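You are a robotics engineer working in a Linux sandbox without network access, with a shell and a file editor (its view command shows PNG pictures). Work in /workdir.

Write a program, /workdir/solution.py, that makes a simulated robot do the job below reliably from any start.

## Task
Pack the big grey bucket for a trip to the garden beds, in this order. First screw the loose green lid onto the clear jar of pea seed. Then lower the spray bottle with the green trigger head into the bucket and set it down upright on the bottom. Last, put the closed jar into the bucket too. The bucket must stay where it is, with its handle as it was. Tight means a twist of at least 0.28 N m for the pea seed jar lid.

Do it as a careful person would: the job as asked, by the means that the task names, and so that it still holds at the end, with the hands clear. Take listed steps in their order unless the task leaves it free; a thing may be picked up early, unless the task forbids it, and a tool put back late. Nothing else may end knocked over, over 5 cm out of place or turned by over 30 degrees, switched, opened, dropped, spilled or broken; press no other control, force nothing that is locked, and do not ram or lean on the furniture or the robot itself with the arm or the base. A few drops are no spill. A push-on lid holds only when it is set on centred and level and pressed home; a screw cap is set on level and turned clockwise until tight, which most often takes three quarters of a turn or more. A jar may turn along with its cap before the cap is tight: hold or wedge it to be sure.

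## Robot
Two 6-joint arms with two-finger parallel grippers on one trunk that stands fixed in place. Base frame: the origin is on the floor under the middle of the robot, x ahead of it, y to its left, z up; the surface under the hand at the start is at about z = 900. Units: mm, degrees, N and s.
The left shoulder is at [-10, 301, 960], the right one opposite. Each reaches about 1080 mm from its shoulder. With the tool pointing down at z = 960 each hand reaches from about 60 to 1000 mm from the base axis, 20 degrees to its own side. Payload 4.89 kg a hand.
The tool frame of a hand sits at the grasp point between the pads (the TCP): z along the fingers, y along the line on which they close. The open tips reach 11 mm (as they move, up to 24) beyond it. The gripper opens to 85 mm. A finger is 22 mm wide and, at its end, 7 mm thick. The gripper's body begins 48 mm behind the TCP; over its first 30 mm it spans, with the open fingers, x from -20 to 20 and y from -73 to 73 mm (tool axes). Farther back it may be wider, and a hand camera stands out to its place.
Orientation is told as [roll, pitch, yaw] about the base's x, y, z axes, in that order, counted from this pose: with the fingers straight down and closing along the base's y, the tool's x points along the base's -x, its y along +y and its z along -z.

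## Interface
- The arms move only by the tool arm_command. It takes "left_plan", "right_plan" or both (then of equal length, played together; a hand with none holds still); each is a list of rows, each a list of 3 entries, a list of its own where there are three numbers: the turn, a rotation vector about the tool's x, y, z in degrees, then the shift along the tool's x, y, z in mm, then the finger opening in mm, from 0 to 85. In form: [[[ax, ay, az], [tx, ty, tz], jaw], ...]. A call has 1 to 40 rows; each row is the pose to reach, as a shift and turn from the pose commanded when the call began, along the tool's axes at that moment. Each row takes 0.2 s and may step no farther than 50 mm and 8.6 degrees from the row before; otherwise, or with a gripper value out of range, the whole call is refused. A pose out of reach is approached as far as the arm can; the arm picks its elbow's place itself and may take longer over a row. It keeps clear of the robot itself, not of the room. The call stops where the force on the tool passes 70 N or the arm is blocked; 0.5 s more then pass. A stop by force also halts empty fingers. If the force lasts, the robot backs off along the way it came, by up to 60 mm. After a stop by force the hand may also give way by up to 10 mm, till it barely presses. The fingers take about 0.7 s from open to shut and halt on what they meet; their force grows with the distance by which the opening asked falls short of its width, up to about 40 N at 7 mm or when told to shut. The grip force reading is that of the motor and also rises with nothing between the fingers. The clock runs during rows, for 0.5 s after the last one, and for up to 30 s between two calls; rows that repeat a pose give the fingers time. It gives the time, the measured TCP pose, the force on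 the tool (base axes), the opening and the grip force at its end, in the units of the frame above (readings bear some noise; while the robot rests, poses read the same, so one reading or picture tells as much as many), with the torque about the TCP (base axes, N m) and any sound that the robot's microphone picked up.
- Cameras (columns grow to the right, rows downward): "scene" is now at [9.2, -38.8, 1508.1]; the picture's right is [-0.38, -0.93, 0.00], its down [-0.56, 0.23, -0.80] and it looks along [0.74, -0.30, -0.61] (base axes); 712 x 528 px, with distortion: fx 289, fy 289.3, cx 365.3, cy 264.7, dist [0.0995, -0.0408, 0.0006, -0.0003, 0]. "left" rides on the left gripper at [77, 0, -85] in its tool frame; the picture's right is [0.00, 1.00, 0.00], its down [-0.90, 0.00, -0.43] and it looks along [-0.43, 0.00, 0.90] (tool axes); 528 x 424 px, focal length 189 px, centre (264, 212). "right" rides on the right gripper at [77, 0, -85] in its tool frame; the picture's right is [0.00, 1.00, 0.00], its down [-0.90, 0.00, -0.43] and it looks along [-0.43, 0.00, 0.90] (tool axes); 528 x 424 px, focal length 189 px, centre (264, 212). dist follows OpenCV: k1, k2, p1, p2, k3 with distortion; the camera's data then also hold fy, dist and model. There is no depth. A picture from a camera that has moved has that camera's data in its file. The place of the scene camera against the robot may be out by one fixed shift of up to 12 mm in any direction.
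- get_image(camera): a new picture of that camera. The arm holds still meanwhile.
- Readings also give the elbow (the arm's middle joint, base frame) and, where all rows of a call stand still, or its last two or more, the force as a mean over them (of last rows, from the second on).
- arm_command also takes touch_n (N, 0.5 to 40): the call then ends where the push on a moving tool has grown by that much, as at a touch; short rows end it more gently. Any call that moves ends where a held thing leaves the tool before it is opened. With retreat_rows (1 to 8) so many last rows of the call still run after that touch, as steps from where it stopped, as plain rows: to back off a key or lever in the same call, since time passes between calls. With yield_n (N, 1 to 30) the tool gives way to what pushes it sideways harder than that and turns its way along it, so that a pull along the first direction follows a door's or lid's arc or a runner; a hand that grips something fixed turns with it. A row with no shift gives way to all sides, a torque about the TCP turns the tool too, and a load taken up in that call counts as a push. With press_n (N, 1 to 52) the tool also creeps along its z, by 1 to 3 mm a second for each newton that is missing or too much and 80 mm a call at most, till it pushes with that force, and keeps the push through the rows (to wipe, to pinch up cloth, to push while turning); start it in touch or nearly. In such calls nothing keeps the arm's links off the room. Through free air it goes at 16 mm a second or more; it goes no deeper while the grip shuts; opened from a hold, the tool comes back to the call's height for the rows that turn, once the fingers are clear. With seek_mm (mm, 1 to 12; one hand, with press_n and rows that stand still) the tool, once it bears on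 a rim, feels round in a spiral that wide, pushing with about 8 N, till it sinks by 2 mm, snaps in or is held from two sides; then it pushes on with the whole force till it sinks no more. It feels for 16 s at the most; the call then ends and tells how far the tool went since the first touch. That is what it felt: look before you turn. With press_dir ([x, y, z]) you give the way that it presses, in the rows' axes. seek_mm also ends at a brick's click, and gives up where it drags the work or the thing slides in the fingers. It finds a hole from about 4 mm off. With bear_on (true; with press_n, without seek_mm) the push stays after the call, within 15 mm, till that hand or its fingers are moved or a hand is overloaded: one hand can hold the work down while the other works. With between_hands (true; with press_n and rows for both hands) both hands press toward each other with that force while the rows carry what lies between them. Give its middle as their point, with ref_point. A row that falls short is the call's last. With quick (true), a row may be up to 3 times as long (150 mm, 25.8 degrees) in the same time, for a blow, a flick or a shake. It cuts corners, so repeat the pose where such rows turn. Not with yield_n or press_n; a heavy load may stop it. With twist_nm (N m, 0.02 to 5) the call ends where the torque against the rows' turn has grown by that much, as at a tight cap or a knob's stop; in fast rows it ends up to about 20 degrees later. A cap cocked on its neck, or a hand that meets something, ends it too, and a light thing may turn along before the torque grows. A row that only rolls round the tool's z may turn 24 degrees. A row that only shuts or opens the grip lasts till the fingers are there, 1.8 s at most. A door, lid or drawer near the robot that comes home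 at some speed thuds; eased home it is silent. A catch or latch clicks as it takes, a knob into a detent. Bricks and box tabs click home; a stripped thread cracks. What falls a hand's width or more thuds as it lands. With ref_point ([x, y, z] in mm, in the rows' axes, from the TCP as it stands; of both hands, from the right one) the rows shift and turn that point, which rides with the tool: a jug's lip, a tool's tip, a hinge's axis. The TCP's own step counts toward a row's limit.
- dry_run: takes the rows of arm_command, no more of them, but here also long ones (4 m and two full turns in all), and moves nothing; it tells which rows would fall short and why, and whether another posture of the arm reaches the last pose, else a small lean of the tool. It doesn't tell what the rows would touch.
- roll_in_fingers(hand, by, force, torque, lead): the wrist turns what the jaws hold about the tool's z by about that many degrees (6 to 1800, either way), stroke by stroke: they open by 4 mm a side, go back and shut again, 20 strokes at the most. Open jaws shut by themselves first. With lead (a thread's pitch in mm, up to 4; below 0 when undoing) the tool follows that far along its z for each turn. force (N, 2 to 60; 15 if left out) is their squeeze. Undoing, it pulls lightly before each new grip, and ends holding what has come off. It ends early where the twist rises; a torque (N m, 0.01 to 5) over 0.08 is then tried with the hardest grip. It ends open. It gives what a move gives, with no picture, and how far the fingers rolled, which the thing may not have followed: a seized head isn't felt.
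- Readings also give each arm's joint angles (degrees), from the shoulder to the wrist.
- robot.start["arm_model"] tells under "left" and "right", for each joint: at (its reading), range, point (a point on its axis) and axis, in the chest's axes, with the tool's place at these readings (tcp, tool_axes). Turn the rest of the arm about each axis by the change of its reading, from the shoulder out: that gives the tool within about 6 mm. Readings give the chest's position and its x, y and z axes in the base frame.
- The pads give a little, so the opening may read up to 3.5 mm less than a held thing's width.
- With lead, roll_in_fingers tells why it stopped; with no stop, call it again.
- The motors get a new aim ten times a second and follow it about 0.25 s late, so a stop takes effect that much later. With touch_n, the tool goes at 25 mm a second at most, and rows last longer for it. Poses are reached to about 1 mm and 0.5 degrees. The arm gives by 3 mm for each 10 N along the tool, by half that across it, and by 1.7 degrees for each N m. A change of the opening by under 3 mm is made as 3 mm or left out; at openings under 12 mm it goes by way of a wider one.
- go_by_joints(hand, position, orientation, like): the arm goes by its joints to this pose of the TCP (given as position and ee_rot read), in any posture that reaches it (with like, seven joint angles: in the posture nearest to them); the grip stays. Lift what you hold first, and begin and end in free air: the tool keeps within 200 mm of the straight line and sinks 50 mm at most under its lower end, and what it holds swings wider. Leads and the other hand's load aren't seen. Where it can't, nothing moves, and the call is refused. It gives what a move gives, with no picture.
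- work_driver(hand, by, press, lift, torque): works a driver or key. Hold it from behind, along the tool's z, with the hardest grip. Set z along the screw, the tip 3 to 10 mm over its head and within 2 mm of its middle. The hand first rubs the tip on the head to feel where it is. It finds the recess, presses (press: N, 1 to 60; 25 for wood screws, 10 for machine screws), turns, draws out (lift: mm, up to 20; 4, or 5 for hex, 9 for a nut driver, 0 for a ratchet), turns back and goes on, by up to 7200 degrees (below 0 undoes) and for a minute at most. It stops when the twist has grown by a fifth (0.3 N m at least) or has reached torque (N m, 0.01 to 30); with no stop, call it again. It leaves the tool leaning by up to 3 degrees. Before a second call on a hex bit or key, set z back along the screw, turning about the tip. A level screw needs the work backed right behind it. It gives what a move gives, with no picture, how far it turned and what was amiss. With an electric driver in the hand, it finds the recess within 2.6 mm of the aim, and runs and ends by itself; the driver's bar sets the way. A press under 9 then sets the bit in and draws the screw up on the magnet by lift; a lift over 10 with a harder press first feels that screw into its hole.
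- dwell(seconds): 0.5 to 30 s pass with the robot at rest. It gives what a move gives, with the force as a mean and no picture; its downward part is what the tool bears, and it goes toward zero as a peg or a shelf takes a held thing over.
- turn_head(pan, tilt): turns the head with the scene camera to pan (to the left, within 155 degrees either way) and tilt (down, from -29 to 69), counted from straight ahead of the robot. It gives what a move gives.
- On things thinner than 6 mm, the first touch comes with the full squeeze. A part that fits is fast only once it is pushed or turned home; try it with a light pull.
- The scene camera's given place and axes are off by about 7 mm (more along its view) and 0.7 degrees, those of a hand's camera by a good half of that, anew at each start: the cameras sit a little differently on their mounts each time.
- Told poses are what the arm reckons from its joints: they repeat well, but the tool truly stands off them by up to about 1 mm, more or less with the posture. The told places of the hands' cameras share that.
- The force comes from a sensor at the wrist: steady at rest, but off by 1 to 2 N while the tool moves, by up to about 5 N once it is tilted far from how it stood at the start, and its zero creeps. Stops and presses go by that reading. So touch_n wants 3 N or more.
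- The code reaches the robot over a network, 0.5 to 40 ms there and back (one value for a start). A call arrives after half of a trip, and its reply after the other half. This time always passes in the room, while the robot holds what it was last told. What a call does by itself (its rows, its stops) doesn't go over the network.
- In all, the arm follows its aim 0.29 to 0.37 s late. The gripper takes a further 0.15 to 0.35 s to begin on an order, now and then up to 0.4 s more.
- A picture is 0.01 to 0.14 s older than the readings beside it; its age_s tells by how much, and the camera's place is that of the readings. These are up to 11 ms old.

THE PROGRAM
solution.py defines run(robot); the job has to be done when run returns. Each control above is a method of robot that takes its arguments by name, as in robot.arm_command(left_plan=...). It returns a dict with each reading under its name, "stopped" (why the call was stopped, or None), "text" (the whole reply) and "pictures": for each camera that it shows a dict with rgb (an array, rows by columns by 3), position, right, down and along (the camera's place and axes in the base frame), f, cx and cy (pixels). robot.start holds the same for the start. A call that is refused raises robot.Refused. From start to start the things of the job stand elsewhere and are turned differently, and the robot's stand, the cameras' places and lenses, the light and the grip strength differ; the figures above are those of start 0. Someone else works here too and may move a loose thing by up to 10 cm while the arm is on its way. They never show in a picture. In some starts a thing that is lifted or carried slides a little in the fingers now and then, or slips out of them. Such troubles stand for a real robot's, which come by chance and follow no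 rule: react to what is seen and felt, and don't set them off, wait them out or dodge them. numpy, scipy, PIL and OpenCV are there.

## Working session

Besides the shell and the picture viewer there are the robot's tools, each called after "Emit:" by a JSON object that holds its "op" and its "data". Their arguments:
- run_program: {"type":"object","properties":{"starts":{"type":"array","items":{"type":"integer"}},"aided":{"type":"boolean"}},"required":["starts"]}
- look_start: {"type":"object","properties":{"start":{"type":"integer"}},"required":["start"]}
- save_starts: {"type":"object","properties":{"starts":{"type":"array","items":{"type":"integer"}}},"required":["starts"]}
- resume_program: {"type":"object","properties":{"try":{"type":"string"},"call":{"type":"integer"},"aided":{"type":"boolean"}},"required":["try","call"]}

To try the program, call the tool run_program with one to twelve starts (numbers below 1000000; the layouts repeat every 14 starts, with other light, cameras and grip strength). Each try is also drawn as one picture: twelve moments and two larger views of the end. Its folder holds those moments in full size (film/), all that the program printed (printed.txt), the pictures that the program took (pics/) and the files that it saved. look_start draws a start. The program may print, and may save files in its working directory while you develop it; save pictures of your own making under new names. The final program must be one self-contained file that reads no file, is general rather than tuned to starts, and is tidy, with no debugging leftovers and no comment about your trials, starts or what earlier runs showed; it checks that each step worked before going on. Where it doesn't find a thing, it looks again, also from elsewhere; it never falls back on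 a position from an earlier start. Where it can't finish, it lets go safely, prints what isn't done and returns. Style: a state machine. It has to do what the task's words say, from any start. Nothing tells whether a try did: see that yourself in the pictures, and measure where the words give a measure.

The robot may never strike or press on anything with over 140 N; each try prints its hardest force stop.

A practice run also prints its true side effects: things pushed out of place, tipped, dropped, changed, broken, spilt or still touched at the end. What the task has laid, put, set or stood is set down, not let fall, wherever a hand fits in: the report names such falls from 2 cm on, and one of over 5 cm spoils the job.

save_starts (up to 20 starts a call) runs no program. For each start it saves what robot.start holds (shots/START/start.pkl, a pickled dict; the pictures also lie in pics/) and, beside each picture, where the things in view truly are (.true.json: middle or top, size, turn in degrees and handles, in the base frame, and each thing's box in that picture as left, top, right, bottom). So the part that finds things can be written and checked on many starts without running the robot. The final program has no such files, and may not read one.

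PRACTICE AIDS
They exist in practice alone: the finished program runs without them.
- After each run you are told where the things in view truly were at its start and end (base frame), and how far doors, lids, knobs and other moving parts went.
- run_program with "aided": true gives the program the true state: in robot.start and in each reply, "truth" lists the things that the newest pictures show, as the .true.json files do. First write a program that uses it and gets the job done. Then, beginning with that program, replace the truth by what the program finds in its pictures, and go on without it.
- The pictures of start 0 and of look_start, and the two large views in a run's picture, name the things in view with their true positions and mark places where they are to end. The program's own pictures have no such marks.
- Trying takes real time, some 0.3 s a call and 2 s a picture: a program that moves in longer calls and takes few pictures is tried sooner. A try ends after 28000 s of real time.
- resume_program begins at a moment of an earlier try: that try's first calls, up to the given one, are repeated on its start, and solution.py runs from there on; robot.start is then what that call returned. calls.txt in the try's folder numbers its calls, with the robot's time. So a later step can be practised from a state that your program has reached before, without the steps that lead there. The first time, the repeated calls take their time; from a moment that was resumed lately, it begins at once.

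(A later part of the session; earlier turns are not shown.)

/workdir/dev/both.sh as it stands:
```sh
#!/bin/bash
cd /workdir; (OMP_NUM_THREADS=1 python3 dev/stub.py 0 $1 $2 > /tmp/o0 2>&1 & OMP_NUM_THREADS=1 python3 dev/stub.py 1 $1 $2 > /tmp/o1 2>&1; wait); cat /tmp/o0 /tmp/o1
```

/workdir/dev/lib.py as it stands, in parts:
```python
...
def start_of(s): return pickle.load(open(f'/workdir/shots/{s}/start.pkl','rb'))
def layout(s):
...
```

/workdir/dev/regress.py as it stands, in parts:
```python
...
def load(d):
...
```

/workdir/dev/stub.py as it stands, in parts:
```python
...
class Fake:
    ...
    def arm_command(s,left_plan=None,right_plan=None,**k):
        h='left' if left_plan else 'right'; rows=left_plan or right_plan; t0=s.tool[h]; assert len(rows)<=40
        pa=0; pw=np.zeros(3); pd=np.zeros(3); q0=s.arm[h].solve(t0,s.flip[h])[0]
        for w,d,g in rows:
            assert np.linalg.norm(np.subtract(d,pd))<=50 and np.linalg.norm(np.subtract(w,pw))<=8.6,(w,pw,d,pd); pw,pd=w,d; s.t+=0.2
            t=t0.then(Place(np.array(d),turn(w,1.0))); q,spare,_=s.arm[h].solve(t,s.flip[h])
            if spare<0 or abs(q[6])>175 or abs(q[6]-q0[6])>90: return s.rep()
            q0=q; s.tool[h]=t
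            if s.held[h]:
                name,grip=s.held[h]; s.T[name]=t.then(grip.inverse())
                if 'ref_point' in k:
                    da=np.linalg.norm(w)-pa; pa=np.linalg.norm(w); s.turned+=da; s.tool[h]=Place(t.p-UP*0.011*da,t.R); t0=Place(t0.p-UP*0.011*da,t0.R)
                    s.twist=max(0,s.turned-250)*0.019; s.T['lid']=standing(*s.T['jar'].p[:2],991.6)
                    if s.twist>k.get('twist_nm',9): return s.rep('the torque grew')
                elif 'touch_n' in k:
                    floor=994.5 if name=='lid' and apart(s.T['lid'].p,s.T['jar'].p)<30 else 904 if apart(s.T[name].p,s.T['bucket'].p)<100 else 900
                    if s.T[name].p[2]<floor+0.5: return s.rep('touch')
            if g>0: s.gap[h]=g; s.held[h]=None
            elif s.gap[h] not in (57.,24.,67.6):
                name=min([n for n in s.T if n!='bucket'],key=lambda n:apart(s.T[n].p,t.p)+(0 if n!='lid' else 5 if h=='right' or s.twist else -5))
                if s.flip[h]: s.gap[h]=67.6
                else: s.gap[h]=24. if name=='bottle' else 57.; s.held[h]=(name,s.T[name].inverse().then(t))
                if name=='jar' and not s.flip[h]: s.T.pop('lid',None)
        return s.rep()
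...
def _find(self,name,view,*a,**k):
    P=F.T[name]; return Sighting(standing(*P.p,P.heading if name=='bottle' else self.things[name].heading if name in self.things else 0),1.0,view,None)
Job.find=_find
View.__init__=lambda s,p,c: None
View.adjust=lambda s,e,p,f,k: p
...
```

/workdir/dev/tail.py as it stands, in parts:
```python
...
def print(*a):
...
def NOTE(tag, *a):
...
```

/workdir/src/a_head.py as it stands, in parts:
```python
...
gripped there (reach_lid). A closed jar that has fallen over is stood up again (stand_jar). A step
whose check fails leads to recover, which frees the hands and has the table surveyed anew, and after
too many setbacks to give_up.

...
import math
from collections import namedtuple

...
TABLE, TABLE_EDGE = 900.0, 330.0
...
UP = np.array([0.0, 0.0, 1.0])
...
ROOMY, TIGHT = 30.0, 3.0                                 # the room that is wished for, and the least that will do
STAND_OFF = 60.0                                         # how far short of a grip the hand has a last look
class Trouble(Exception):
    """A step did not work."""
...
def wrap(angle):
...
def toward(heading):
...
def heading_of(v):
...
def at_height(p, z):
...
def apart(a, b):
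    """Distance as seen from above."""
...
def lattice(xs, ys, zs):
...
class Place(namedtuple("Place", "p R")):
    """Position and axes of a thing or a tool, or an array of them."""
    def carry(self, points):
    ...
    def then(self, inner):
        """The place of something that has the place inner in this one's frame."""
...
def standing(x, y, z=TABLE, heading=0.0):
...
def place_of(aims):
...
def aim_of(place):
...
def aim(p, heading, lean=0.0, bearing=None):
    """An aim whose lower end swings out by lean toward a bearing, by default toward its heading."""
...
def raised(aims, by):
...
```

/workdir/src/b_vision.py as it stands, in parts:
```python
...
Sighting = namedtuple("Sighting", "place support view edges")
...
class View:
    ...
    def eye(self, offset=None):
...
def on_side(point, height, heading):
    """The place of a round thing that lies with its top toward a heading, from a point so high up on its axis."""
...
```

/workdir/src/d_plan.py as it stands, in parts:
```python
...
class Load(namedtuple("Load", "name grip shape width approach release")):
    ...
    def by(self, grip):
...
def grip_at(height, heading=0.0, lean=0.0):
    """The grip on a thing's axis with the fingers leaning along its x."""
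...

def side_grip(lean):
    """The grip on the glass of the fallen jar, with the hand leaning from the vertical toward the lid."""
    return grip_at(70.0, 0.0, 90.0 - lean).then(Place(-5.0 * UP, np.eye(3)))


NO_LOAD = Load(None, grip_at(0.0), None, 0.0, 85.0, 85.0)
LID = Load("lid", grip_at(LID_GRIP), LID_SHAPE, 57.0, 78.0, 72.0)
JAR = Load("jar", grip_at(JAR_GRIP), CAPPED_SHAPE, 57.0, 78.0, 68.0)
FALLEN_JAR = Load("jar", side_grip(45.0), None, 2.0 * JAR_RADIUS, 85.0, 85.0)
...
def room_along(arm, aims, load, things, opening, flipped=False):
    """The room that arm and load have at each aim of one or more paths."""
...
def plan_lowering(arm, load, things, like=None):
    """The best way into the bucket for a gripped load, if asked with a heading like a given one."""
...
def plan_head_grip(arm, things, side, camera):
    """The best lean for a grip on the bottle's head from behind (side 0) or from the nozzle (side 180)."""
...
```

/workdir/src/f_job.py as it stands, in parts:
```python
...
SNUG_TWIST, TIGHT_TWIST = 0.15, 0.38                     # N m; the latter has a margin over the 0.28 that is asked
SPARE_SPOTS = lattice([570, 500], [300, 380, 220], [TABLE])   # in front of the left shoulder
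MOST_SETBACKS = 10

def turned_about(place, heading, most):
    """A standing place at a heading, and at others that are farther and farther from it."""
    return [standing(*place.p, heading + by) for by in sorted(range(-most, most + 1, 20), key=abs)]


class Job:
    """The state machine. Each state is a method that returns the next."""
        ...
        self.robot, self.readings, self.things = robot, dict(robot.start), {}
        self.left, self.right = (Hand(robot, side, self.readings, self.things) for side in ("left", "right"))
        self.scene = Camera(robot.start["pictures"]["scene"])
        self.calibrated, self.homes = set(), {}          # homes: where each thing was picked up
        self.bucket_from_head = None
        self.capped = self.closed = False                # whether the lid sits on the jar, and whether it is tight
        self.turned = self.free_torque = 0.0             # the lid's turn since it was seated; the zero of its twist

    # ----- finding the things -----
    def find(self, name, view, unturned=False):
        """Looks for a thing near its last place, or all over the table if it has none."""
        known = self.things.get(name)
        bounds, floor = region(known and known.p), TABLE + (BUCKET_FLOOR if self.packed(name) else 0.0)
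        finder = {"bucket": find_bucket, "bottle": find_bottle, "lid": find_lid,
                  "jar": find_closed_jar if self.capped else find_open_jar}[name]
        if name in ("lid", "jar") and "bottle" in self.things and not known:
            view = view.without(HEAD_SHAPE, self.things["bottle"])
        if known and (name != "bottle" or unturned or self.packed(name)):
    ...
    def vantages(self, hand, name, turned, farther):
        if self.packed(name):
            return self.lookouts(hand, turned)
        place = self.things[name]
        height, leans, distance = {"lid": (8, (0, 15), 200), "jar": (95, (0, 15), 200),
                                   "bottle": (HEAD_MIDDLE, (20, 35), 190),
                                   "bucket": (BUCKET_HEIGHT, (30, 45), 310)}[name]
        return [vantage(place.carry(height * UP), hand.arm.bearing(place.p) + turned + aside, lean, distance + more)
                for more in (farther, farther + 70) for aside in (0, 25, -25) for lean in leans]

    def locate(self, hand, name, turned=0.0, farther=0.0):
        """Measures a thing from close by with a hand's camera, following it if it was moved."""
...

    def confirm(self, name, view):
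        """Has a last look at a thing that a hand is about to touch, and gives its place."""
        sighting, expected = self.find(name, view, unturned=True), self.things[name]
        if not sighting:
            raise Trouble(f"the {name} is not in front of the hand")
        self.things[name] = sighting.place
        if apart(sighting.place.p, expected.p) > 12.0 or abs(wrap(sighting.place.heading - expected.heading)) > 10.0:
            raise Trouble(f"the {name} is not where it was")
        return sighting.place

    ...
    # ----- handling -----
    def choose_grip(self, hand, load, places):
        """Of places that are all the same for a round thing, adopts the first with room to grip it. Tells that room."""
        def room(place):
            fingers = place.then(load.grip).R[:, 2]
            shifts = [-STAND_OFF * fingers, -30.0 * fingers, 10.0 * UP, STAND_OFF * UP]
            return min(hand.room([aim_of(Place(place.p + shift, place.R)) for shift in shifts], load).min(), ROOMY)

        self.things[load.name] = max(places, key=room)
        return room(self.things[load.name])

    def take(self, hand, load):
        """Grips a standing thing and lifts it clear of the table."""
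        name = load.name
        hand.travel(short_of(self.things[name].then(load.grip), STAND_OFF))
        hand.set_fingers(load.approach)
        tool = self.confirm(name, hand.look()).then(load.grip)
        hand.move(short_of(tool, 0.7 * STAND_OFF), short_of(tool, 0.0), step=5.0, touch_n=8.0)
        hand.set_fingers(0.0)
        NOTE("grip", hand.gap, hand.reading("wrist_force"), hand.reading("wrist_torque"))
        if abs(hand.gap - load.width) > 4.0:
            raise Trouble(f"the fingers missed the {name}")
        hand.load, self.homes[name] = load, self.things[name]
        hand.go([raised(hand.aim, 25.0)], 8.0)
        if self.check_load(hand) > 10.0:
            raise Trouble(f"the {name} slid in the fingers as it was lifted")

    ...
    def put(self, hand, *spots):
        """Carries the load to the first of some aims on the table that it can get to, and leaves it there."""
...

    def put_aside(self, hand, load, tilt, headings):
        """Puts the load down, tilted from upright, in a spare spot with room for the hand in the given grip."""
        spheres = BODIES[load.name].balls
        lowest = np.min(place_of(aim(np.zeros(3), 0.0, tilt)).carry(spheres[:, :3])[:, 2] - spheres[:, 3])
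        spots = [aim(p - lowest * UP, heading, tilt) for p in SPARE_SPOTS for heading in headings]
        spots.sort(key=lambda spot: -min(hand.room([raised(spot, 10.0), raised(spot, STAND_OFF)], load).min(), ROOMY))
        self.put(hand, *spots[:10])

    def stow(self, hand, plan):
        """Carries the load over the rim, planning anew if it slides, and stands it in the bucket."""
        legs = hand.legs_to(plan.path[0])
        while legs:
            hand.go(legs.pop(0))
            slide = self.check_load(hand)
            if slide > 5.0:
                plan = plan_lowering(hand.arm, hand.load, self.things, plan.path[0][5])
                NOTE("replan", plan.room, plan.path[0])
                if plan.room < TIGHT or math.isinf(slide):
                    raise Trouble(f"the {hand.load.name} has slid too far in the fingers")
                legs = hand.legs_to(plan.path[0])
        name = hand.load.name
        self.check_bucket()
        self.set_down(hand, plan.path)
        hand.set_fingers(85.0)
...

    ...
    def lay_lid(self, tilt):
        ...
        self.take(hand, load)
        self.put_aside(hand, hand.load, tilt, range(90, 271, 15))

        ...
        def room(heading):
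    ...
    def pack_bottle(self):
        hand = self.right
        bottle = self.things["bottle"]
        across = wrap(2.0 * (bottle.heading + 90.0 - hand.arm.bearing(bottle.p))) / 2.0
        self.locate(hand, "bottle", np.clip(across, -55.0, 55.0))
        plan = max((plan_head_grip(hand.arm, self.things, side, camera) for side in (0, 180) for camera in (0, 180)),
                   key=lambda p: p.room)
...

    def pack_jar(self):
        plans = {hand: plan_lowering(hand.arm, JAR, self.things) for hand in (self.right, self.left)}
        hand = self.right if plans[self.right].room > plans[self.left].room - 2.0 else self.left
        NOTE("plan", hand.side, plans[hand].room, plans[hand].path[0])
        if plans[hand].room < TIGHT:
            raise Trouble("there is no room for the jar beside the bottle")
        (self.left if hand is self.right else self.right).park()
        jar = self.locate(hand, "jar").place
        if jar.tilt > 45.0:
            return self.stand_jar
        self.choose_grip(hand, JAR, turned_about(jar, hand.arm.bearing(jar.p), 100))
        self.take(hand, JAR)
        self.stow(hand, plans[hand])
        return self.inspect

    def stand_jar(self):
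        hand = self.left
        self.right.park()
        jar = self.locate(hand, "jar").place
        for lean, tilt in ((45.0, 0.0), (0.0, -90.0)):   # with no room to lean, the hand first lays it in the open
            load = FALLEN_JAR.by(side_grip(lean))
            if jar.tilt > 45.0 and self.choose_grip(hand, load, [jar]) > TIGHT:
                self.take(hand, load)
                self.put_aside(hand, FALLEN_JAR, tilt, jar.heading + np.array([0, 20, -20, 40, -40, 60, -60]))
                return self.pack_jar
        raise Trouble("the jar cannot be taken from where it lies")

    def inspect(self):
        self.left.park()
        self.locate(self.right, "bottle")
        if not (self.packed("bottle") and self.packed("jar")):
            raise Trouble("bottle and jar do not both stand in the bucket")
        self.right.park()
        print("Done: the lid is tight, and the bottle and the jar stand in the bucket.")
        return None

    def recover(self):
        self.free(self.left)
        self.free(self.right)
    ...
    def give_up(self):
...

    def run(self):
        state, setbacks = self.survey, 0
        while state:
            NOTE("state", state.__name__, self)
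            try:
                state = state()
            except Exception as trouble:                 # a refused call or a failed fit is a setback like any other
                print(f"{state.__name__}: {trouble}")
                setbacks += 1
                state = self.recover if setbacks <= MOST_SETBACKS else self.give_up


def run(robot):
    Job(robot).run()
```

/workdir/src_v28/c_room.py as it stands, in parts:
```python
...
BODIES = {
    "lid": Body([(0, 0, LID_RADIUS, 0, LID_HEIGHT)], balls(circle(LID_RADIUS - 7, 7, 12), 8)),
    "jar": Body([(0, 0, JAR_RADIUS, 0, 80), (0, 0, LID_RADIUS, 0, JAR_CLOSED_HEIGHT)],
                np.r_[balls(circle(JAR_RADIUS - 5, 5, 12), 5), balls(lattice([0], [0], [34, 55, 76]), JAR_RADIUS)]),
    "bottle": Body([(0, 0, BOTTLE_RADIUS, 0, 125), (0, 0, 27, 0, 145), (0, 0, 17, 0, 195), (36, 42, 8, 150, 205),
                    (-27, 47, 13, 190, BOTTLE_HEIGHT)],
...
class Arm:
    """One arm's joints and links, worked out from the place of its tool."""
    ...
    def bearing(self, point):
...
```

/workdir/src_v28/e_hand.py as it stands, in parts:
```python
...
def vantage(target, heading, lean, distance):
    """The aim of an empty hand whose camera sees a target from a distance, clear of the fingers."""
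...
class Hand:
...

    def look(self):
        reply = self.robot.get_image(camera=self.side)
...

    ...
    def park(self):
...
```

View /tmp/f.png

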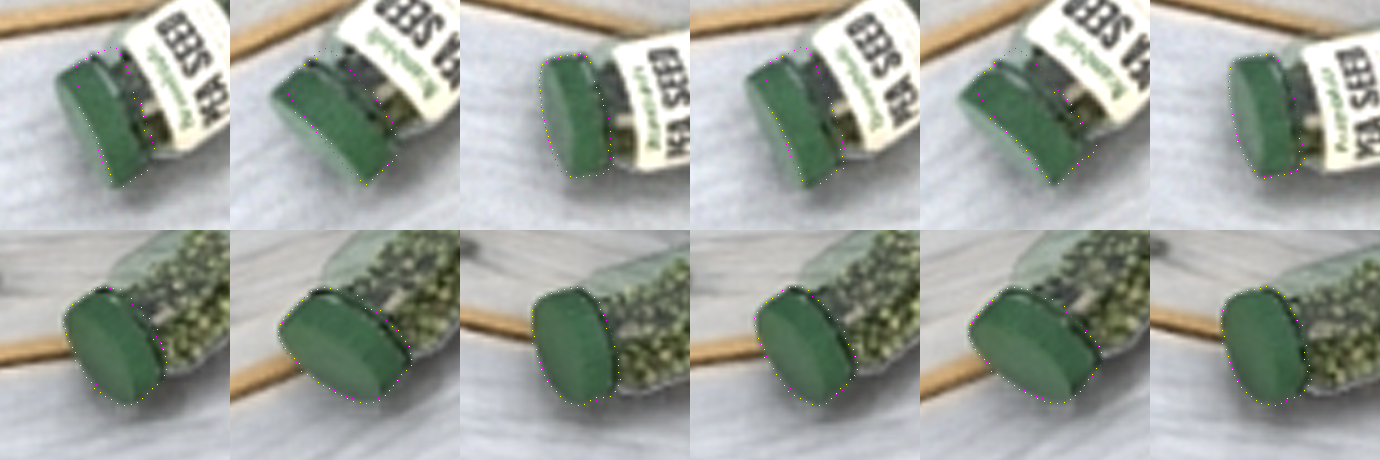

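```bash
cd /workdir && python3 - <<'EOF'
def sub(path, old, new, n=1):
    s = open(path).read()
    assert s.count(old) == n, (path, old, s.count(old))
    open(path, 'w').write(s.replace(old, new))
F='src/f_job.py'
sub(F, '''        bottle = self.things["bottle"]
        across = wrap(2.0 * (bottle.heading + 90.0 - hand.arm.bearing(bottle.p))) / 2.0
        self.locate(hand, "bottle", np.clip(across, -55.0, 55.0))
''', '''        self.locate_from_side(hand, "bottle")
''')
sub(F, '''    def confirm(self, name, view):''', '''    def locate_from_side(self, hand, name):
        """Measures a thing while looking across its heading, as nearly as the arm easily can."""
        place = self.things[name]
        across = wrap(2.0 * (place.heading + 90.0 - hand.arm.bearing(place.p))) / 2.0
        return self.locate(hand, name, np.clip(across, -55.0, 55.0))

    def confirm(self, name, view):''')
sub(F, '''        jar = self.locate(hand, "jar").place
        for lean, tilt''', '''        jar = self.locate_from_side(hand, "jar").place
        for lean, tilt''')
S='dev/stub.py'
sub(S, "P=F.T[name]; return Sighting(", "P=F.T[name]\n    if P.tilt>45: return Sighting(place_of(aim(at_height(P.p,934),heading_of(P.R[:,2]),-90.)),1.0,view,None)\n    return Sighting(")
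sub(S, "else 900\n", "else 934 if s.T[name].tilt>45 else 900\n")
sub(S, "not in (57.,24.,67.6)", "not in (57.,24.,67.6,67.)")
sub(S, "24. if name=='bottle' else 57.;", "24. if name=='bottle' else 67. if s.T[name].tilt>45 else 57.;")
EOF
cat > dev/stub_fallen.py <<'EOF'
exec(open('/workdir/dev/stub.py').read().split("if __name__")[0])
def trial(s,seed,verbose=False):
    global F,VERBOSE,print; VERBOSE=verbose
    T=layout(s); rng=np.random.default_rng(seed*100+s)
    T['bottle']=standing(*(T['bucket'].p[:2]+47*toward(rng.uniform(-20,60))[:2]),904,-140.)
    while True:
        mid=at_height(T['jar'].p+rng.uniform(50,130)*toward(rng.uniform(0,360)),934); h=rng.uniform(-180,180)
        if mid[0]>380 and all(apart(mid+k*toward(h),T['bucket'].p)>140 for k in(-52,0,55)): break
    T['jar']=on_side(mid,52,h); what=f"{mid[:2]} h {h:.0f} dist {apart(mid,T['bucket'].p):.0f} rel {wrap(h-heading_of(T['bucket'].p-mid)):.0f}"
    F=Fake(start_of(s),T); F.plans=[]; job=Job(F); job.capped=job.closed=True; job.calibrated={job.left,job.right}; t=time.time()
    F.said=[]; _p=print; print=lambda *a,**k: (F.said.append(' '.join(map(str,a))), verbose and _p(*a))
    n=[0]; sj=job.stand_jar
    def stand_jar(): n[0]+=1; return sj()
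    job.stand_jar=stand_jar
    job.run(); print=_p
    print(s,seed,what,'stands',n[0],'calls',F.n,'cpu',round(time.time()-t),' | '.join(F.said[:2]+F.said[-1:])[:250] if len(F.said)>1 else 'ok',flush=True)
if len(sys.argv)>3: trial(int(sys.argv[1]),int(sys.argv[2]),True)
else:
    for seed in range(int(sys.argv[2])):
        for s in range(int(sys.argv[1]),14,2): trial(s,seed)
EOF
(OMP_NUM_THREADS=1 timeout 560 python3 dev/stub_fallen.py 0 4 > /tmp/o0 2>&1 & OMP_NUM_THREADS=1 timeout 560 python3 dev/stub_fallen.py 1 4 > /tmp/o1 2>&1; wait); cat /tmp/o0 /tmp/o1
```

```text
0 0 [490.2   9.2] h -174 dist 335 rel -152 stands 1 calls 158 cpu 28 pack_jar: the right arm has no clear way to go | pack_jar: the right arm has no clear way to go | Not done: packing the jar, the last check
2 0 [666.  -54.9] h -147 dist 229 rel -110 stands 1 calls 159 cpu 29 pack_jar: the right arm has no clear way to go | pack_jar: the right arm has no clear way to go | Not done: packing the jar, the last check
4 0 [489.9 -46.5] h -151 dist 297 rel -138 stands 1 calls 159 cpu 28 pack_jar: the right arm has no clear way to go | pack_jar: the right arm has no clear way to go | Not done: packing the jar, the last check
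6 0 [435.3 105.8] h -45 dist 339 rel -30 stands 1 calls 85 cpu 4 pack_jar: the right arm has no clear way to go | measure: the right arm has no clear way to go | Not done: packing the jar, the last check
8 0 [450.5 -11.3] h -8 dist 392 rel -2 stands 2 calls 176 cpu 28 pack_jar: the right arm has no clear way to go | pack_jar: the right arm has no clear way to go | Not done: packing the jar, the last check
10 0 [483.5 -69.7] h -126 dist 285 rel -152 stands 1 calls 203 cpu 25 pack_jar: the right arm has no clear way to go | pack_jar: the right arm has no clear way to go | Not done: packing the jar, the last check
12 0 [597.8  26.7] h -115 dist 221 rel -97 stands 1 calls 158 cpu 27 pack_jar: the right arm has no clear way to go | pack_jar: the right arm has no clear way to go | Not done: packing the jar, the last check
0 1 [397.4  85.8] h -165 dist 452 rel -138 stands 2 calls 178 cpu 28 pack_jar: the right arm has no clear way to go | pack_jar: the right arm has no clear way to go | Not done: packing the jar, the last check
2 1 [680.3 -73.6] h -73 dist 206 rel -38 stands 11 calls 211 cpu 28 stand_jar: the jar cannot be taken from where it lies | stand_jar: the jar cannot be taken from where it lies | Not done: packing the jar, the last check
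4 1 [422.3  70. ] h -135 dist 401 rel -108 stands 1 calls 158 cpu 25 pack_jar: the right arm has no clear way to go | pack_jar: the right arm has no clear way to go | Not done: packing the jar, the last check
6 1 [526.2  86.1] h -13 dist 246 rel 3 stands 1 calls 86 cpu 4 pack_jar: the right arm has no clear way to go | measure: the right arm has no clear way to go | Not done: packing the jar, the last check
8 1 [462.2   6.9] h -54 dist 383 rel -45 stands 1 calls 156 cpu 25 pack_jar: the right arm has no clear way to go | pack_jar: the right arm has no clear way to go | Not done: packing the jar, the last check
10 1 [430.8 -99.5] h 1 dist 345 rel -26 stands 1 calls 86 cpu 4 pack_jar: the right arm has no clear way to go | measure: the right arm has no clear way to go | Not done: packing the jar, the last check
12 1 [ 586.4 -202.1] h -174 dist 273 rel 150 stands 1 calls 160 cpu 25 pack_jar: the right arm has no clear way to go | pack_jar: the right arm has no clear way to go | Not done: packing the jar, the last check
0 2 [522.3  10.3] h -116 dist 306 rel -91 stands 1 calls 159 cpu 24 pack_jar: the right arm has no clear way to go | pack_jar: the right arm has no clear way to go | Not done: packing the jar, the last check
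2 2 [671.3 -65.3] h 67 dist 218 rel 103 stands 1 calls 160 cpu 25 pack_jar: the right arm has no clear way to go | pack_jar: the right arm has no clear way to go | Not done: packing the jar, the last check
4 2 [415.2  15.5] h -159 dist 386 rel -139 stands 2 calls 180 cpu 27 pack_jar: the right arm has no clear way to go | pack_jar: the right arm has no clear way to go | Not done: packing the jar, the last check
6 2 [569.1  47.5] h -64 dist 196 rel -55 stands 11 calls 222 cpu 32 stand_jar: the jar cannot be taken from where it lies | stand_jar: the jar cannot be taken from where it lies | Not done: packing the jar, the last check
8 2 [415.5  39.9] h 17 dist 435 rel 29 stands 1 calls 158 cpu 29 pack_jar: the right arm has no clear way to go | pack_jar: the right arm has no clear way to go | Not done: packing the jar, the last check
10 2 [405.1 -31.7] h -32 dist 345 rel -47 stands 0 calls 123 cpu 22 pack_jar: there is no room for the jar beside the bottle | pack_jar: there is no room for the jar beside the bottle | Not done: packing the jar, the last check
12 2 [477.9 -81.8] h 103 dist 333 rel 96 stands 1 calls 159 cpu 28 pack_jar: the right arm has no clear way to go | pack_jar: the right arm has no clear way to go | Not done: packing the jar, the last check
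0 3 [ 474.9 -105.2] h -8 dist 326 rel -6 stands 0 calls 123 cpu 20 pack_jar: there is no room for the jar beside the bottle | pack_jar: there is no room for the jar beside the bottle | Not done: packing the jar, the last check
1 0 [490.8  56.2] h 162 dist 344 rel 158 stands 1 calls 66 cpu 8 ok
3 0 [ 551.8 -219.4] h 30 dist 258 rel -3 stands 11 calls 200 cpu 41 stand_jar: the jar cannot be taken from where it lies | stand_jar: the jar cannot be taken from where it lies | Not done: packing the jar, the last check
5 0 [442.9 116. ] h -77 dist 350 rel -58 stands 0 calls 123 cpu 22 pack_jar: there is no room for the jar beside the bottle | pack_jar: there is no room for the jar beside the bottle | Not done: packing the jar, the last check
7 0 [ 559.6 -186.2] h -99 dist 250 rel -126 stands 2 calls 180 cpu 30 pack_jar: the right arm has no clear way to go | pack_jar: the right arm has no clear way to go | Not done: packing the jar, the last check
9 0 [ 463.8 -162. ] h 100 dist 319 rel 86 stands 1 calls 159 cpu 26 pack_jar: the right arm has no clear way to go | pack_jar: the right arm has no clear way to go | Not done: packing the jar, the last check
11 0 [ 489.6 -100. ] h -155 dist 190 rel -159 stands 1 calls 183 cpu 26 pack_jar: the right arm has no clear way to go | pack_jar: the right arm has no clear way to go | Not done: packing the jar, the last check
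13 0 [528.3 -94.8] h -86 dist 286 rel -115 stands 2 calls 204 cpu 29 pack_jar: the right arm has no clear way to go | pack_jar: the right arm has no clear way to go | Not done: packing the jar, the last check
1 1 [ 430.1 -119.9] h 33 dist 448 rel 7 stands 1 calls 59 cpu 5 ok
3 1 [558.2 -92.2] h 130 dist 210 rel 126 stands 1 calls 159 cpu 24 pack_jar: the right arm has no clear way to go | pack_jar: the right arm has no clear way to go | Not done: packing the jar, the last check
5 1 [663.2 200.8] h 2 dist 228 rel 63 stands 0 calls 57 cpu 0 measure: the right arm has no clear way to go | measure: the right arm has no clear way to go | Not done: packing the jar, the last check
7 1 [451.8 -67.5] h 85 dist 330 rel 85 stands 1 calls 158 cpu 24 pack_jar: the right arm has no clear way to go | pack_jar: the right arm has no clear way to go | Not done: packing the jar, the last check
9 1 [ 522.1 -235.3] h -61 dist 292 rel -91 stands 2 calls 179 cpu 27 pack_jar: the right arm has no clear way to go | pack_jar: the right arm has no clear way to go | Not done: packing the jar, the last check
11 1 [520.2  -2.4] h 107 dist 180 rel 135 stands 1 calls 185 cpu 27 pack_jar: the right arm has no clear way to go | pack_jar: the right arm has no clear way to go | Not done: packing the jar, the last check
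13 1 [522.1  64. ] h 40 dist 257 rel 44 stands 1 calls 83 cpu 4 pack_jar: the right arm has no clear way to go | measure: the right arm has no clear way to go | Not done: packing the jar, the last check
1 2 [ 484.6 -103. ] h 165 dist 392 rel 138 stands 1 calls 64 cpu 5 ok
3 2 [ 596.1 -113.5] h -97 dist 175 rel -108 stands 0 calls 123 cpu 26 pack_jar: there is no room for the jar beside the bottle | pack_jar: there is no room for the jar beside the bottle | Not done: packing the jar, the last check
5 2 [587.2  65.8] h -111 dist 197 rel -93 stands 1 calls 160 cpu 24 pack_jar: the right arm has no clear way to go | pack_jar: the right arm has no clear way to go | Not done: packing the jar, the last check
7 2 [426.1 -51.3] h 123 dist 357 rel 126 stands 1 calls 159 cpu 24 pack_jar: the right arm has no clear way to go | pack_jar: the right arm has no clear way to go | Not done: packing the jar, the last check
9 2 [ 484.5 -207.1] h -176 dist 313 rel 162 stands 1 calls 159 cpu 25 pack_jar: the right arm has no clear way to go | pack_jar: the right arm has no clear way to go | Not done: packing the jar, the last check
11 2 [454.1   4.7] h 51 dist 243 rel 74 stands 1 calls 183 cpu 26 pack_jar: the right arm has no clear way to go | pack_jar: the right arm has no clear way to go | Not done: packing the jar, the last check
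13 2 [396.1  75.1] h -37 dist 383 rel -33 stands 1 calls 177 cpu 26 pack_jar: the right arm has no clear way to go | pack_jar: the right arm has no clear way to go | Not done: packing the jar, the last check
1 3 [ 400.2 -163.1] h -145 dist 495 rel -173 stands 1 calls 63 cpu 6 ok
3 3 [ 559.6 -231.9] h -81 dist 259 rel -118 stands 11 calls 209 cpu 30 stand_jar: the jar cannot be taken from where it lies | stand_jar: the jar cannot be taken from where it lies | Not done: packing the jar, the last check
5 3 [457.8 162.6] h 18 dist 355 rel 45 stands 0 calls 134 cpu 21 pack_jar: there is no room for the jar beside the bottle | pack_jar: there is no room for the jar beside the bottle | Not done: packing the jar, the last check
7 3 [ 482.8 -152.7] h 145 dist 310 rel 130 stands 0 calls 123 cpu 21 pack_jar: there is no room for the jar beside the bottle | pack_jar: there is no room for the jar beside the bottle | Not done: packing the jar, the last check
9 3 [ 576.7 -123.5] h 42 dist 200 rel 32 stands 11 calls 211 cpu 29 stand_jar: the jar cannot be taken from where it lies | stand_jar: the jar cannot be taken from where it lies | Not done: packing the jar, the last check
```

```bash
cd /workdir && python3 - <<'EOF'
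def sub(path, old, new, n=1):
    s = open(path).read()
    assert s.count(old) == n, (path, old, s.count(old))
    open(path, 'w').write(s.replace(old, new))
def between(path, a, b, new):
    s = open(path).read(); i = s.index(a); j = s.index(b, i)
    open(path, 'w').write(s[:i] + new + s[j:])
A, B, D, F = 'src/a_head.py', 'src/b_vision.py', 'src/d_plan.py', 'src/f_job.py'
sub(A, 'from collections import namedtuple', 'from collections import Counter, namedtuple')
sub(A, '''the table surveyed anew, and after
too many setbacks to give_up.''', '''the table surveyed anew. A state
that comes round too often leads to give_up.''')
between(D, 'def side_grip(lean):', 'NO_LOAD = ', '''def side_grip(lean, roll=0.0):
    """The grip on the fallen jar's glass. The hand leans from the vertical toward the lid, and by roll to the side."""
    grip = grip_at(70.0, 0.0 if lean >= 0.0 else 180.0, 90.0 - lean)
    return standing(0.0, 0.0, 0.0, roll).then(grip).then(Place(-5.0 * UP, np.eye(3)))


''')
between(F, 'SPARE_SPOTS = ', '\n\ndef turned_about', '''SPARE_SPOTS = {"lid": lattice([570, 500], [300, 380, 220], [TABLE]),              # in front of the left shoulder
               "jar": lattice([500, 450, 560], [-30, 50, -110, -190], [TABLE])}   # in reach of both hands
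MOST_VISITS = 12                                         # to any one state
''')
sub(F, 'for p in SPARE_SPOTS for', 'for p in SPARE_SPOTS[load.name] for')
between(F, '    def pack_jar(self):', '    def inspect(self):', '''    def pack_jar(self):
        jar = self.things["jar"]
        if jar.tilt > 45.0:
            return self.stand_jar
        plans = {hand: plan_lowering(hand.arm, JAR, self.things) for hand in (self.right, self.left)}
        rooms = {hand: min(plan.room, self.choose_grip(hand, JAR, turned_about(jar, hand.arm.bearing(jar.p), 100)))
                 for hand, plan in plans.items()}
        hand = self.right if rooms[self.right] > rooms[self.left] - 2.0 else self.left
        NOTE("plan", hand.side, plans[hand].room, plans[hand].path[0])
        if rooms[hand] < TIGHT:
            raise Trouble("there is no way into the bucket for the jar")
        self.other(hand).park()
        jar = self.locate(hand, "jar").place
        if jar.tilt > 45.0:
            return self.stand_jar
        self.choose_grip(hand, JAR, turned_about(jar, hand.arm.bearing(jar.p), 100))
        self.take(hand, JAR)
        self.stow(hand, plans[hand])
        return self.inspect

    def stand_jar(self):
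        """A hand that leans toward the lid can stand the jar up; with no room for that, it first lays it elsewhere."""
        jar = self.things["jar"]
        ways = [(FALLEN_JAR, 0.0)] + [(FALLEN_JAR.by(side_grip(lean, roll)), -90.0)
                                      for roll in (0, 20, -20) for lean in (0, 25, -25)]
        (load, tilt), hand = max(itertools.product(ways, (self.right, self.left)),
                                 key=lambda way: min(self.choose_grip(way[1], way[0][0], [jar]), ROOMY / 2))
        self.other(hand).park()
        jar = self.locate_from_side(hand, "jar").place
        if jar.tilt > 45.0:
            if self.choose_grip(hand, load, [jar]) < TIGHT:
                raise Trouble("there is no room to take the fallen jar")
            self.take(hand, load)
            self.put_aside(hand, FALLEN_JAR, tilt, jar.heading + np.array([0, 20, -20, 40, -40, 60, -60]))
            self.locate(hand, "jar")
        return self.pack_jar

''')
sub(F, '''    # ----- finding the things -----
''', '''    def other(self, hand):
        return self.left if hand is self.right else self.right

    # ----- finding the things -----
''')
between(F, '    def run(self):', '\n\ndef run(robot)', '''    def run(self):
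        state, visits = self.survey, Counter()
        while state:
            NOTE("state", state.__name__, self)
            visits[state] += 1
            try:
                state = state() if visits[state] <= MOST_VISITS else self.give_up()
            except Exception as trouble:                 # a refused call or a failed fit is a setback like any other
                print(f"{state.__name__}: {trouble}")
                state = self.recover
''')
s=open('dev/stub_fallen.py').read()
s=s.replace("""    T['bottle']=standing(*(T['bucket'].p[:2]+47*toward(rng.uniform(-20,60))[:2]),904,-140.)
""","""    if s not in PACKED:
        arm=Arm(start_of(s),'right'); pl=max((plan_head_grip(arm,T,side,cam) for side in(0,180) for cam in(0,180)),key=lambda p:p.room); PACKED[s]=place_of(pl.path[-1])
    T['bottle']=PACKED[s]
""").replace("def trial(s,seed","PACKED={}; MOST_VISITS=5\ndef trial(s,seed")
open('dev/stub_fallen.py','w').write(s)
EOF
(OMP_NUM_THREADS=1 timeout 560 python3 dev/stub_fallen.py 0 6 > /tmp/o0 2>&1 & OMP_NUM_THREADS=1 timeout 560 python3 dev/stub_fallen.py 1 6 > /tmp/o1 2>&1; wait); cat /tmp/o0 /tmp/o1 | grep -v ' ok$'; cat /tmp/o0 /tmp/o1 | grep ' ok$' | grep -o 'stands [0-9]*' | sort | uniq -c
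```

```text
5 0 [625.7 151.2] h -42 dist 210 rel 3 stands 0 calls 29 cpu 0 measure: the right arm has no clear way to go | measure: the right arm has no clear way to go | Not done: packing the jar, the last check
7 0 [ 619.9 -126.2] h 99 dist 171 rel 81 stands 5 calls 84 cpu 5 stand_jar: there is no room to take the fallen jar | stand_jar: there is no room to take the fallen jar | Not done: packing the jar, the last check
5 1 [657.9 121.6] h -145 dist 167 rel -99 stands 5 calls 84 cpu 16 stand_jar: there is no room to take the fallen jar | stand_jar: there is no room to take the fallen jar | Not done: packing the jar, the last check
11 1 [464.2 -18.5] h 2 dist 225 rel 20 stands 2 calls 95 cpu 9 pack_jar: there is no way into the bucket for the jar | pack_jar: there is no way into the bucket for the jar | Not done: packing the jar, the last check
11 5 [474.4  35.7] h 42 dist 239 rel 73 stands 1 calls 88 cpu 11 pack_jar: there is no way into the bucket for the jar | pack_jar: there is no way into the bucket for the jar | Not done: packing the jar, the last check
     53 stands 1
     23 stands 2
      3 stands 5
```

```bash
cd /workdir && grep "stands 5" /tmp/o0 /tmp/o1 | grep ' ok$'; python3 - <<'EOF'
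def sub(path, old, new, n=1):
    s = open(path).read()
    assert s.count(old) == n, (path, old, s.count(old))
    open(path, 'w').write(s.replace(old, new))
def between(path, a, b, new):
    s = open(path).read(); i = s.index(a); j = s.index(b, i)
    open(path, 'w').write(s[:i] + new + s[j:])
F='src/f_job.py'
between(F, '    def put_aside(', '    def stow(', '''    def put_aside(self, hand, tilt, headings, next_load=None):
        """Puts the load down, tilted from upright, in a spare spot that also has room for the next grip on it."""
        def cramp(spot):
            aims = [raised(spot, 10.0), raised(spot, STAND_OFF)]
            return -min(ROOMY, hand.room(aims).min(), hand.room(aims, next_load).min())

        name, spheres = hand.load.name, BODIES[hand.load.name].balls
        lowest = np.min(place_of(aim(np.zeros(3), 0.0, tilt)).carry(spheres[:, :3])[:, 2] - spheres[:, 3])
        spots = [aim(p - lowest * UP, heading, tilt) for p in SPARE_SPOTS[name] for heading in headings]
        self.put(hand, *sorted(spots, key=cramp)[:10])

''')
sub(F, 'self.put_aside(hand, hand.load, tilt, range(90, 271, 15))', 'self.put_aside(hand, tilt, range(90, 271, 15))')
sub(F, '''            self.put_aside(hand, FALLEN_JAR, tilt, jar.heading + np.array([0, 20, -20, 40, -40, 60, -60]))
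''', '''            headings = jar.heading + np.array([0, 20, -20, 40, -40, 60, -60])
            self.put_aside(hand, tilt, headings, FALLEN_JAR if tilt else JAR)
''')
EOF
grep -n "def trial" -A3 dev/stub_fallen.py | head
```

```text
/tmp/o1:11 0 [465.3 -31.1] h 154 dist 221 rel 169 stands 5 calls 118 cpu 6 ok
/tmp/o1:1 1 [386.2  50.6] h 152 dist 448 rel 149 stands 5 calls 103 cpu 5 ok
/tmp/o1:11 2 [388.2  17.5] h 178 dist 309 rel -162 stands 5 calls 121 cpu 8 ok
3:def trial(s,seed,verbose=False):
4-    global F,VERBOSE,print; VERBOSE=verbose
5-    T=layout(s); rng=np.random.default_rng(seed*100+s)
6-    if s not in PACKED:
```

```bash
cd /workdir && sed -i 's/^    def stand_jar(): n\[0\]+=1; return sj()/    def stand_jar():\n        n[0]+=1\n        if verbose: _p("   jar at",aim_of(F.T["jar"]),[[round(job.choose_grip(h,FALLEN_JAR,[job.things["jar"]]),1)] for h in (job.right,job.left)])\n        return sj()/' dev/stub_fallen.py; for a in "11 0" "1 1" "11 2" "11 1"; do python3 dev/stub_fallen.py $a v | grep -v "state\|grip\|touch"; done
```

```text
   jar at [512.1 -53.8 934.  -39.2 -81.  154.2] [[np.float64(7.7)], [np.float64(14.8)]]
   jar at [500.  -30.  934.  -39.2 -81.  154.2] [[np.float64(-0.8)], [np.float64(11.4)]]
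   jar at [500.  -30.  934.  -39.2 -81.  154.2] [[np.float64(-0.8)], [np.float64(11.4)]]
   jar at [500.  -30.  934.  -39.2 -81.  154.2] [[np.float64(-0.8)], [np.float64(11.4)]]
   jar at [500.  -30.  934.  -39.2 -81.  154.2] [[np.float64(-0.8)], [np.float64(11.4)]]
Not done: packing the jar, the last check
   jar at [432.2  26.3 934.  -42.  -79.6 152.2] [[np.float64(-34.6)], [np.float64(2.6)]]
   jar at [500.  -30.  934.  -42.  -79.6 152.2] [[np.float64(4.3)], [np.float64(4.4)]]
   jar at [500.  -30.  934.  -42.  -79.6 152.2] [[np.float64(4.3)], [np.float64(4.4)]]
   jar at [500.  -30.  934.  -42.  -79.6 152.2] [[np.float64(4.3)], [np.float64(4.4)]]
   jar at [500.  -30.  934.  -42.  -79.6 152.2] [[np.float64(4.3)], [np.float64(4.4)]]
Not done: packing the jar, the last check
   jar at [440.2  16.  934.   -2.7 -90.  178.3] [[np.float64(-65.8)], [np.float64(-44.5)]]
   jar at [ 500.    50.   934.    28.2  -85.5 -161.7] [[np.float64(12.6)], [np.float64(-12.7)]]
   jar at [ 500.    50.   934.    28.2  -85.5 -161.7] [[np.float64(12.6)], [np.float64(-12.7)]]
   jar at [ 500.    50.   934.    28.2  -85.5 -161.7] [[np.float64(12.6)], [np.float64(-12.7)]]
   jar at [ 500.    50.   934.    28.2  -85.5 -161.7] [[np.float64(12.6)], [np.float64(-12.7)]]
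Not done: packing the jar, the last check
   jar at [412.3 -20.5 934.   -3.4  89.9   2.1] [[np.float64(-40.6)], [np.float64(-40.6)]]
   jar at [500.   50.  934.  -60.4  66.7  42.1] [[np.float64(-120.1)], [30.0]]
   plan right 14.866027454115546 [ 653.2 -141.3 1193.2    1.8   -3.3  226.8]
Done: the lid is tight, and the bottle and the jar stand in the bucket.
```

```bash
cd /workdir && python3 - <<'EOF'
def sub(path, old, new, n=1):
    s = open(path).read()
    assert s.count(old) == n, (path, old, s.count(old))
    open(path, 'w').write(s.replace(old, new))
def between(path, a, b, new):
    s = open(path).read(); i = s.index(a); j = s.index(b, i)
    open(path, 'w').write(s[:i] + new + s[j:])
D,F='src/d_plan.py','src/f_job.py'
between(D, 'def side_grip(', 'NO_LOAD = ', '''def side_grip(lean, camera=0.0, roll=0.0):
    """The grip on the fallen jar's glass. The hand leans from the vertical toward the lid, and by roll to the side."""
    grip = grip_at(70.0, camera, 90.0 - lean)
    return standing(0.0, 0.0, 0.0, roll).then(grip).then(Place(-5.0 * UP, np.eye(3)))


''')
sub(F, '''        ways = [(FALLEN_JAR, 0.0)] + [(FALLEN_JAR.by(side_grip(lean, roll)), -90.0)
                                      for roll in (0, 20, -20) for lean in (0, 25, -25)]
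        (load, tilt), hand = max(itertools.product(ways, (self.right, self.left)),
                                 key=lambda way: min(self.choose_grip(way[1], way[0][0], [jar]), ROOMY / 2))
''', '''        loads = [FALLEN_JAR] + [FALLEN_JAR.by(side_grip(lean, camera, roll)) for roll in (0, 20, -20)
                                for lean, camera in ((0, 0), (0, 180), (25, 0), (-25, 180))]
        hand, load = max(((hand, load) for load in loads for hand in (self.right, self.left)),
                         key=lambda way: min(self.choose_grip(*way, [jar]), ROOMY / 2))
''')
sub(F, '''            self.put_aside(hand, tilt, headings, FALLEN_JAR if tilt else JAR)
''', '''            if load is FALLEN_JAR:
                self.put_aside(hand, 0.0, headings, JAR)
            else:
                self.put_aside(hand, -90.0, headings, FALLEN_JAR)
''')
sub('dev/stub_fallen.py', "if len(F.said)>1 else 'ok'", "if len(F.said)>1 or not F.said[0].startswith('Done') else 'ok'")
EOF
(OMP_NUM_THREADS=1 timeout 570 python3 dev/stub_fallen.py 0 9 > /tmp/o0 2>&1 & OMP_NUM_THREADS=1 timeout 570 python3 dev/stub_fallen.py 1 9 > /tmp/o1 2>&1; wait); cat /tmp/o0 /tmp/o1 | grep -v ' ok$'; cat /tmp/o0 /tmp/o1 | grep ' ok$' | grep -o 'stands [0-9]*' | sort | uniq -c
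```

```text
10 6 [382.6  24.4] h -174 dist 358 rel -179 stands 5 calls 118 cpu 6 Not done: packing the jar, the last check | Not done: packing the jar, the last check
0 7 [418.3  61.5] h 154 dist 422 rel 179 stands 5 calls 103 cpu 6 Not done: packing the jar, the last check | Not done: packing the jar, the last check
5 0 [625.7 151.2] h -42 dist 210 rel 3 stands 0 calls 29 cpu 0 measure: the right arm has no clear way to go | measure: the right arm has no clear way to go | Not done: packing the jar, the last check
7 0 [ 619.9 -126.2] h 99 dist 171 rel 81 stands 5 calls 84 cpu 6 stand_jar: there is no room to take the fallen jar | stand_jar: there is no room to take the fallen jar | Not done: packing the jar, the last check
11 0 [465.3 -31.1] h 154 dist 221 rel 169 stands 5 calls 108 cpu 7 Not done: packing the jar, the last check | Not done: packing the jar, the last check
1 1 [386.2  50.6] h 152 dist 448 rel 149 stands 5 calls 103 cpu 6 Not done: packing the jar, the last check | Not done: packing the jar, the last check
5 1 [657.9 121.6] h -145 dist 167 rel -99 stands 5 calls 84 cpu 17 stand_jar: there is no room to take the fallen jar | stand_jar: there is no room to take the fallen jar | Not done: packing the jar, the last check
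11 2 [388.2  17.5] h 178 dist 309 rel -162 stands 5 calls 121 cpu 7 Not done: packing the jar, the last check | Not done: packing the jar, the last check
5 6 [584.4  75. ] h 37 dist 203 rel 58 stands 5 calls 59 cpu 14 stand_jar: the right arm has no clear way to go | stand_jar: the right arm has no clear way to go | Not done: packing the jar, the last check
9 6 [585.1 -32.2] h 31 dist 197 rel 48 stands 5 calls 59 cpu 14 stand_jar: the right arm has no clear way to go | stand_jar: the right arm has no clear way to go | Not done: packing the jar, the last check
     80 stands 1
     36 stands 2
```

```bash
cd /workdir && cat > /tmp/dbg.py <<'EOF'
exec(open('/workdir/dev/lib.py').read())
st=start_of(1); T=layout(1); T={'bucket':T['bucket']}
print(np.array(st['arm_model']['right']['range']))
for side in('right','left'):
    arm=Arm(st,side)
    for p in ((500,-30),(560,50),(500,-190)):
      for nm,ld in (('45',FALLEN_JAR),('45c',FALLEN_JAR.by(side_grip(45,180))),('35',FALLEN_JAR.by(side_grip(35,0))),('v0',FALLEN_JAR.by(side_grip(0,0))),('v180',FALLEN_JAR.by(side_grip(0,180)))):
        print(side,p,nm.ljust(4),np.array([min(99,room_along(arm,np.array([aim((*p,944),h,-90.),aim((*p,994),h,-90.)]),ld,T,85).min()) for h in range(0,360,20)]).round().astype(int))
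EOF
python3 /tmp/dbg.py
```

```text
[[-170.  170.]
 [ -95.  112.]
 [   0.    0.]
 [   2.  164.]
 [ -66.  273.]
 [-170.  170.]
 [-175.  175.]]
right (500, -30) 45   [-44 -48 -44  -5  55  94  86  68  23  29  16  29  69  79  77  91  94  12]
right (500, -30) 45c  [-44 -48 -44  -5  55  94  86  68  23  29  73  62  69  79  77  91  94  12]
right (500, -30) 35   [-43 -48 -29  34  79  98  98  86  50  52  18  31  87  98  98  98  92  19]
right (500, -30) v0   [74 70 78 98 99 99 99 99 99 81 14 25 92 99 99 99 99 95]
right (500, -30) v180 [39  7 16 70 99 99 99 99 99 99 99 99 99 99 99 99 99 75]
right (560, 50) 45   [ -51 -107 -129 -114  -63   23   86   75   84   71   25   12   84   86   75   62   -2  -48]
right (560, 50) 45c  [ -51 -107 -129 -114  -63   23   86   75   84   71   94   94   94   86   75   62   -2  -48]
right (560, 50) 35   [-41 -54 -73 -59 -14  60  98  98  98  97  28  14  88  98  87  57  -8 -47]
right (560, 50) v0   [ 4  5 21 42 60 79 98 94 92 91 25 12 78 92 69 52 32 10]
right (560, 50) v180 [-10  -8   7  42  60  79  99  99  99  99  99  99  99  92  69  52  31   8]
right (500, -190) 45   [ 76   5 -22  14  89  93  78  68  65  36  21  26  53  78  93  94  94  94]
right (500, -190) 45c  [  2  -4 -22  14  89  93  78  68  65  43  23  26  53  78  93  94  62  31]
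right (500, -190) 35   [88 31 11 38 98 98 98 93 84 37 21 46 67 98 98 98 98 98]
right (500, -190) v0   [99 99 99 99 99 99 99 99 96 27 13 83 99 99 99 99 99 99]
right (500, -190) v180 [16  6 59 99 99 99 99 99 99 99 99 99 99 99 99 99 99 69]
left (500, -30) 45   [-48 -48 -44  33  75  85  85   9  32  17  29  76  89  89  10 -36 -46 -31]
left (500, -30) 45c  [-48 -48 -44  33  75  85  85  83  50  17  29  76  89  89  10 -36 -46 -31]
left (500, -30) 35   [-43 -48 -29  37  98  98  88  10  35  42  54  98  98  98  59  18  -1 -10]
left (500, -30) v0   [74 70 78 98 99 99 75  8 30 97 99 99 99 99 99 99 87 83]
left (500, -30) v180 [39 30 46 87 99 99 99 99 99 99 99 99 99 99 99 57  3 21]
left (560, 50) 45   [-39 -40 -44  32  78  77  89  43  -1  72  78  75  81  94  34 -27 -40 -45]
left (560, 50) 45c  [-39 -40 -44  32  78  77  89  78  86  84  78  75  81  94  34 -27 -40 -45]
left (560, 50) 35   [-41 -41 -46  27  70  98  98  46   0  76  98  98  98  98  38  -9 -10 -47]
left (560, 50) v0   [ 4  5 21 42 60 79 98 39 -1 66 92 93 96 92 69 52 32 10]
left (560, 50) v180 [-10  -8  10  42  60  79  99  99  99  99  99  99  99  92  69  52  28  -4]
left (500, -190) 45   [ -98  -40  -24   14   81   94   37   -3   41   51   59   62  -19 -121 -190 -221 -216 -174]
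left (500, -190) 45c  [ -98  -40  -24   14   81   94   94   76   41   51   59   62  -19 -121 -190 -221 -216 -174]
left (500, -190) 35   [ -55  -26   -6   38   98   98   41   -1   66   75   75   75   11  -77 -137 -165 -160 -123]
left (500, -190) v0   [71 70 79 95 99 99 38 -2 64 99 99 99 99 94 76 67 69 80]
left (500, -190) v180 [71 70 79 95 99 99 99 99 99 99 99 99 99 94 76 29 -4 51]
```

```bash
cd /workdir && python3 - <<'EOF'
def sub(path, old, new, n=1):
    s = open(path).read()
    assert s.count(old) == n, (path, old, s.count(old))
    open(path, 'w').write(s.replace(old, new))
def between(path, a, b, new):
    s = open(path).read(); i = s.index(a); j = s.index(b, i)
    open(path, 'w').write(s[:i] + new + s[j:])
E,F='src/e_hand.py','src/f_job.py'
sub(E, '''    def look(self):''', '''    def room_to_take(self, load, place):
        """The room, up to what is wished for, to reach for a thing at a place and to lift it."""
        fingers = place.then(load.grip).R[:, 2]
        shifts = [-STAND_OFF * fingers, -30.0 * fingers, 10.0 * UP, STAND_OFF * UP]
        return min(self.room([aim_of(Place(place.p + shift, place.R)) for shift in shifts], load).min(), ROOMY)

    def look(self):''')
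between(F, '    def choose_grip(', '    def take(', '''    def choose_grip(self, hand, load, places):
        """Of places that are all the same for a round thing, adopts the first with room to grip it. Tells that room."""
        self.things[load.name] = max(places, key=lambda place: hand.room_to_take(load, place))
        return hand.room_to_take(load, self.things[load.name])

''')
sub(F, '''            aims = [raised(spot, 10.0), raised(spot, STAND_OFF)]
            return -min(ROOMY, hand.room(aims).min(), hand.room(aims, next_load).min())
''', '''            later = hand.room_to_take(next_load, place_of(spot)) if next_load else ROOMY
            return -min(later, hand.room([raised(spot, 10.0), raised(spot, STAND_OFF)]).min())
''')
sub(F, '''        hand, load = max(((hand, load) for load in loads for hand in (self.right, self.left)),
                         key=lambda way: min(self.choose_grip(*way, [jar]), ROOMY / 2))
''', '''        load, hand = max(itertools.product(loads, (self.right, self.left)),
                         key=lambda way: min(way[1].room_to_take(way[0], jar), ROOMY / 2))
''')
sub(F, 'if self.choose_grip(hand, load, [jar]) < TIGHT:', 'if hand.room_to_take(load, jar) < TIGHT:')
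sub(F, '''        return [vantage(place.carry(height * UP), hand.arm.bearing(place.p) + turned + aside, lean, distance + more)
                for more in (farther, farther + 70) for aside in (0, 25, -25) for lean in leans]''',
'''        target, heading = place.carry(height * UP), hand.arm.bearing(place.p) + turned
        return [vantage(target, heading + aside, lean, distance + farther + more)
                for more in (0, 70, 170) for aside in (0, 25, -25) for lean in leans]''')
EOF
(OMP_NUM_THREADS=1 timeout 570 python3 dev/stub_fallen.py 0 9 > /tmp/o0 2>&1 & OMP_NUM_THREADS=1 timeout 570 python3 dev/stub_fallen.py 1 9 > /tmp/o1 2>&1; wait); cat /tmp/o0 /tmp/o1 | grep -v ' ok$'; cat /tmp/o0 /tmp/o1 | grep ' ok$' | grep -o 'stands [0-9]*' | sort | uniq -c
```

```text
7 0 [ 619.9 -126.2] h 99 dist 171 rel 81 stands 5 calls 84 cpu 5 stand_jar: there is no room to take the fallen jar | stand_jar: there is no room to take the fallen jar | Not done: packing the jar, the last check
5 1 [657.9 121.6] h -145 dist 167 rel -99 stands 5 calls 79 cpu 8 stand_jar: there is no room to take the fallen jar | stand_jar: there is no room to take the fallen jar | Not done: packing the jar, the last check
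     80 stands 1
     44 stands 2
```

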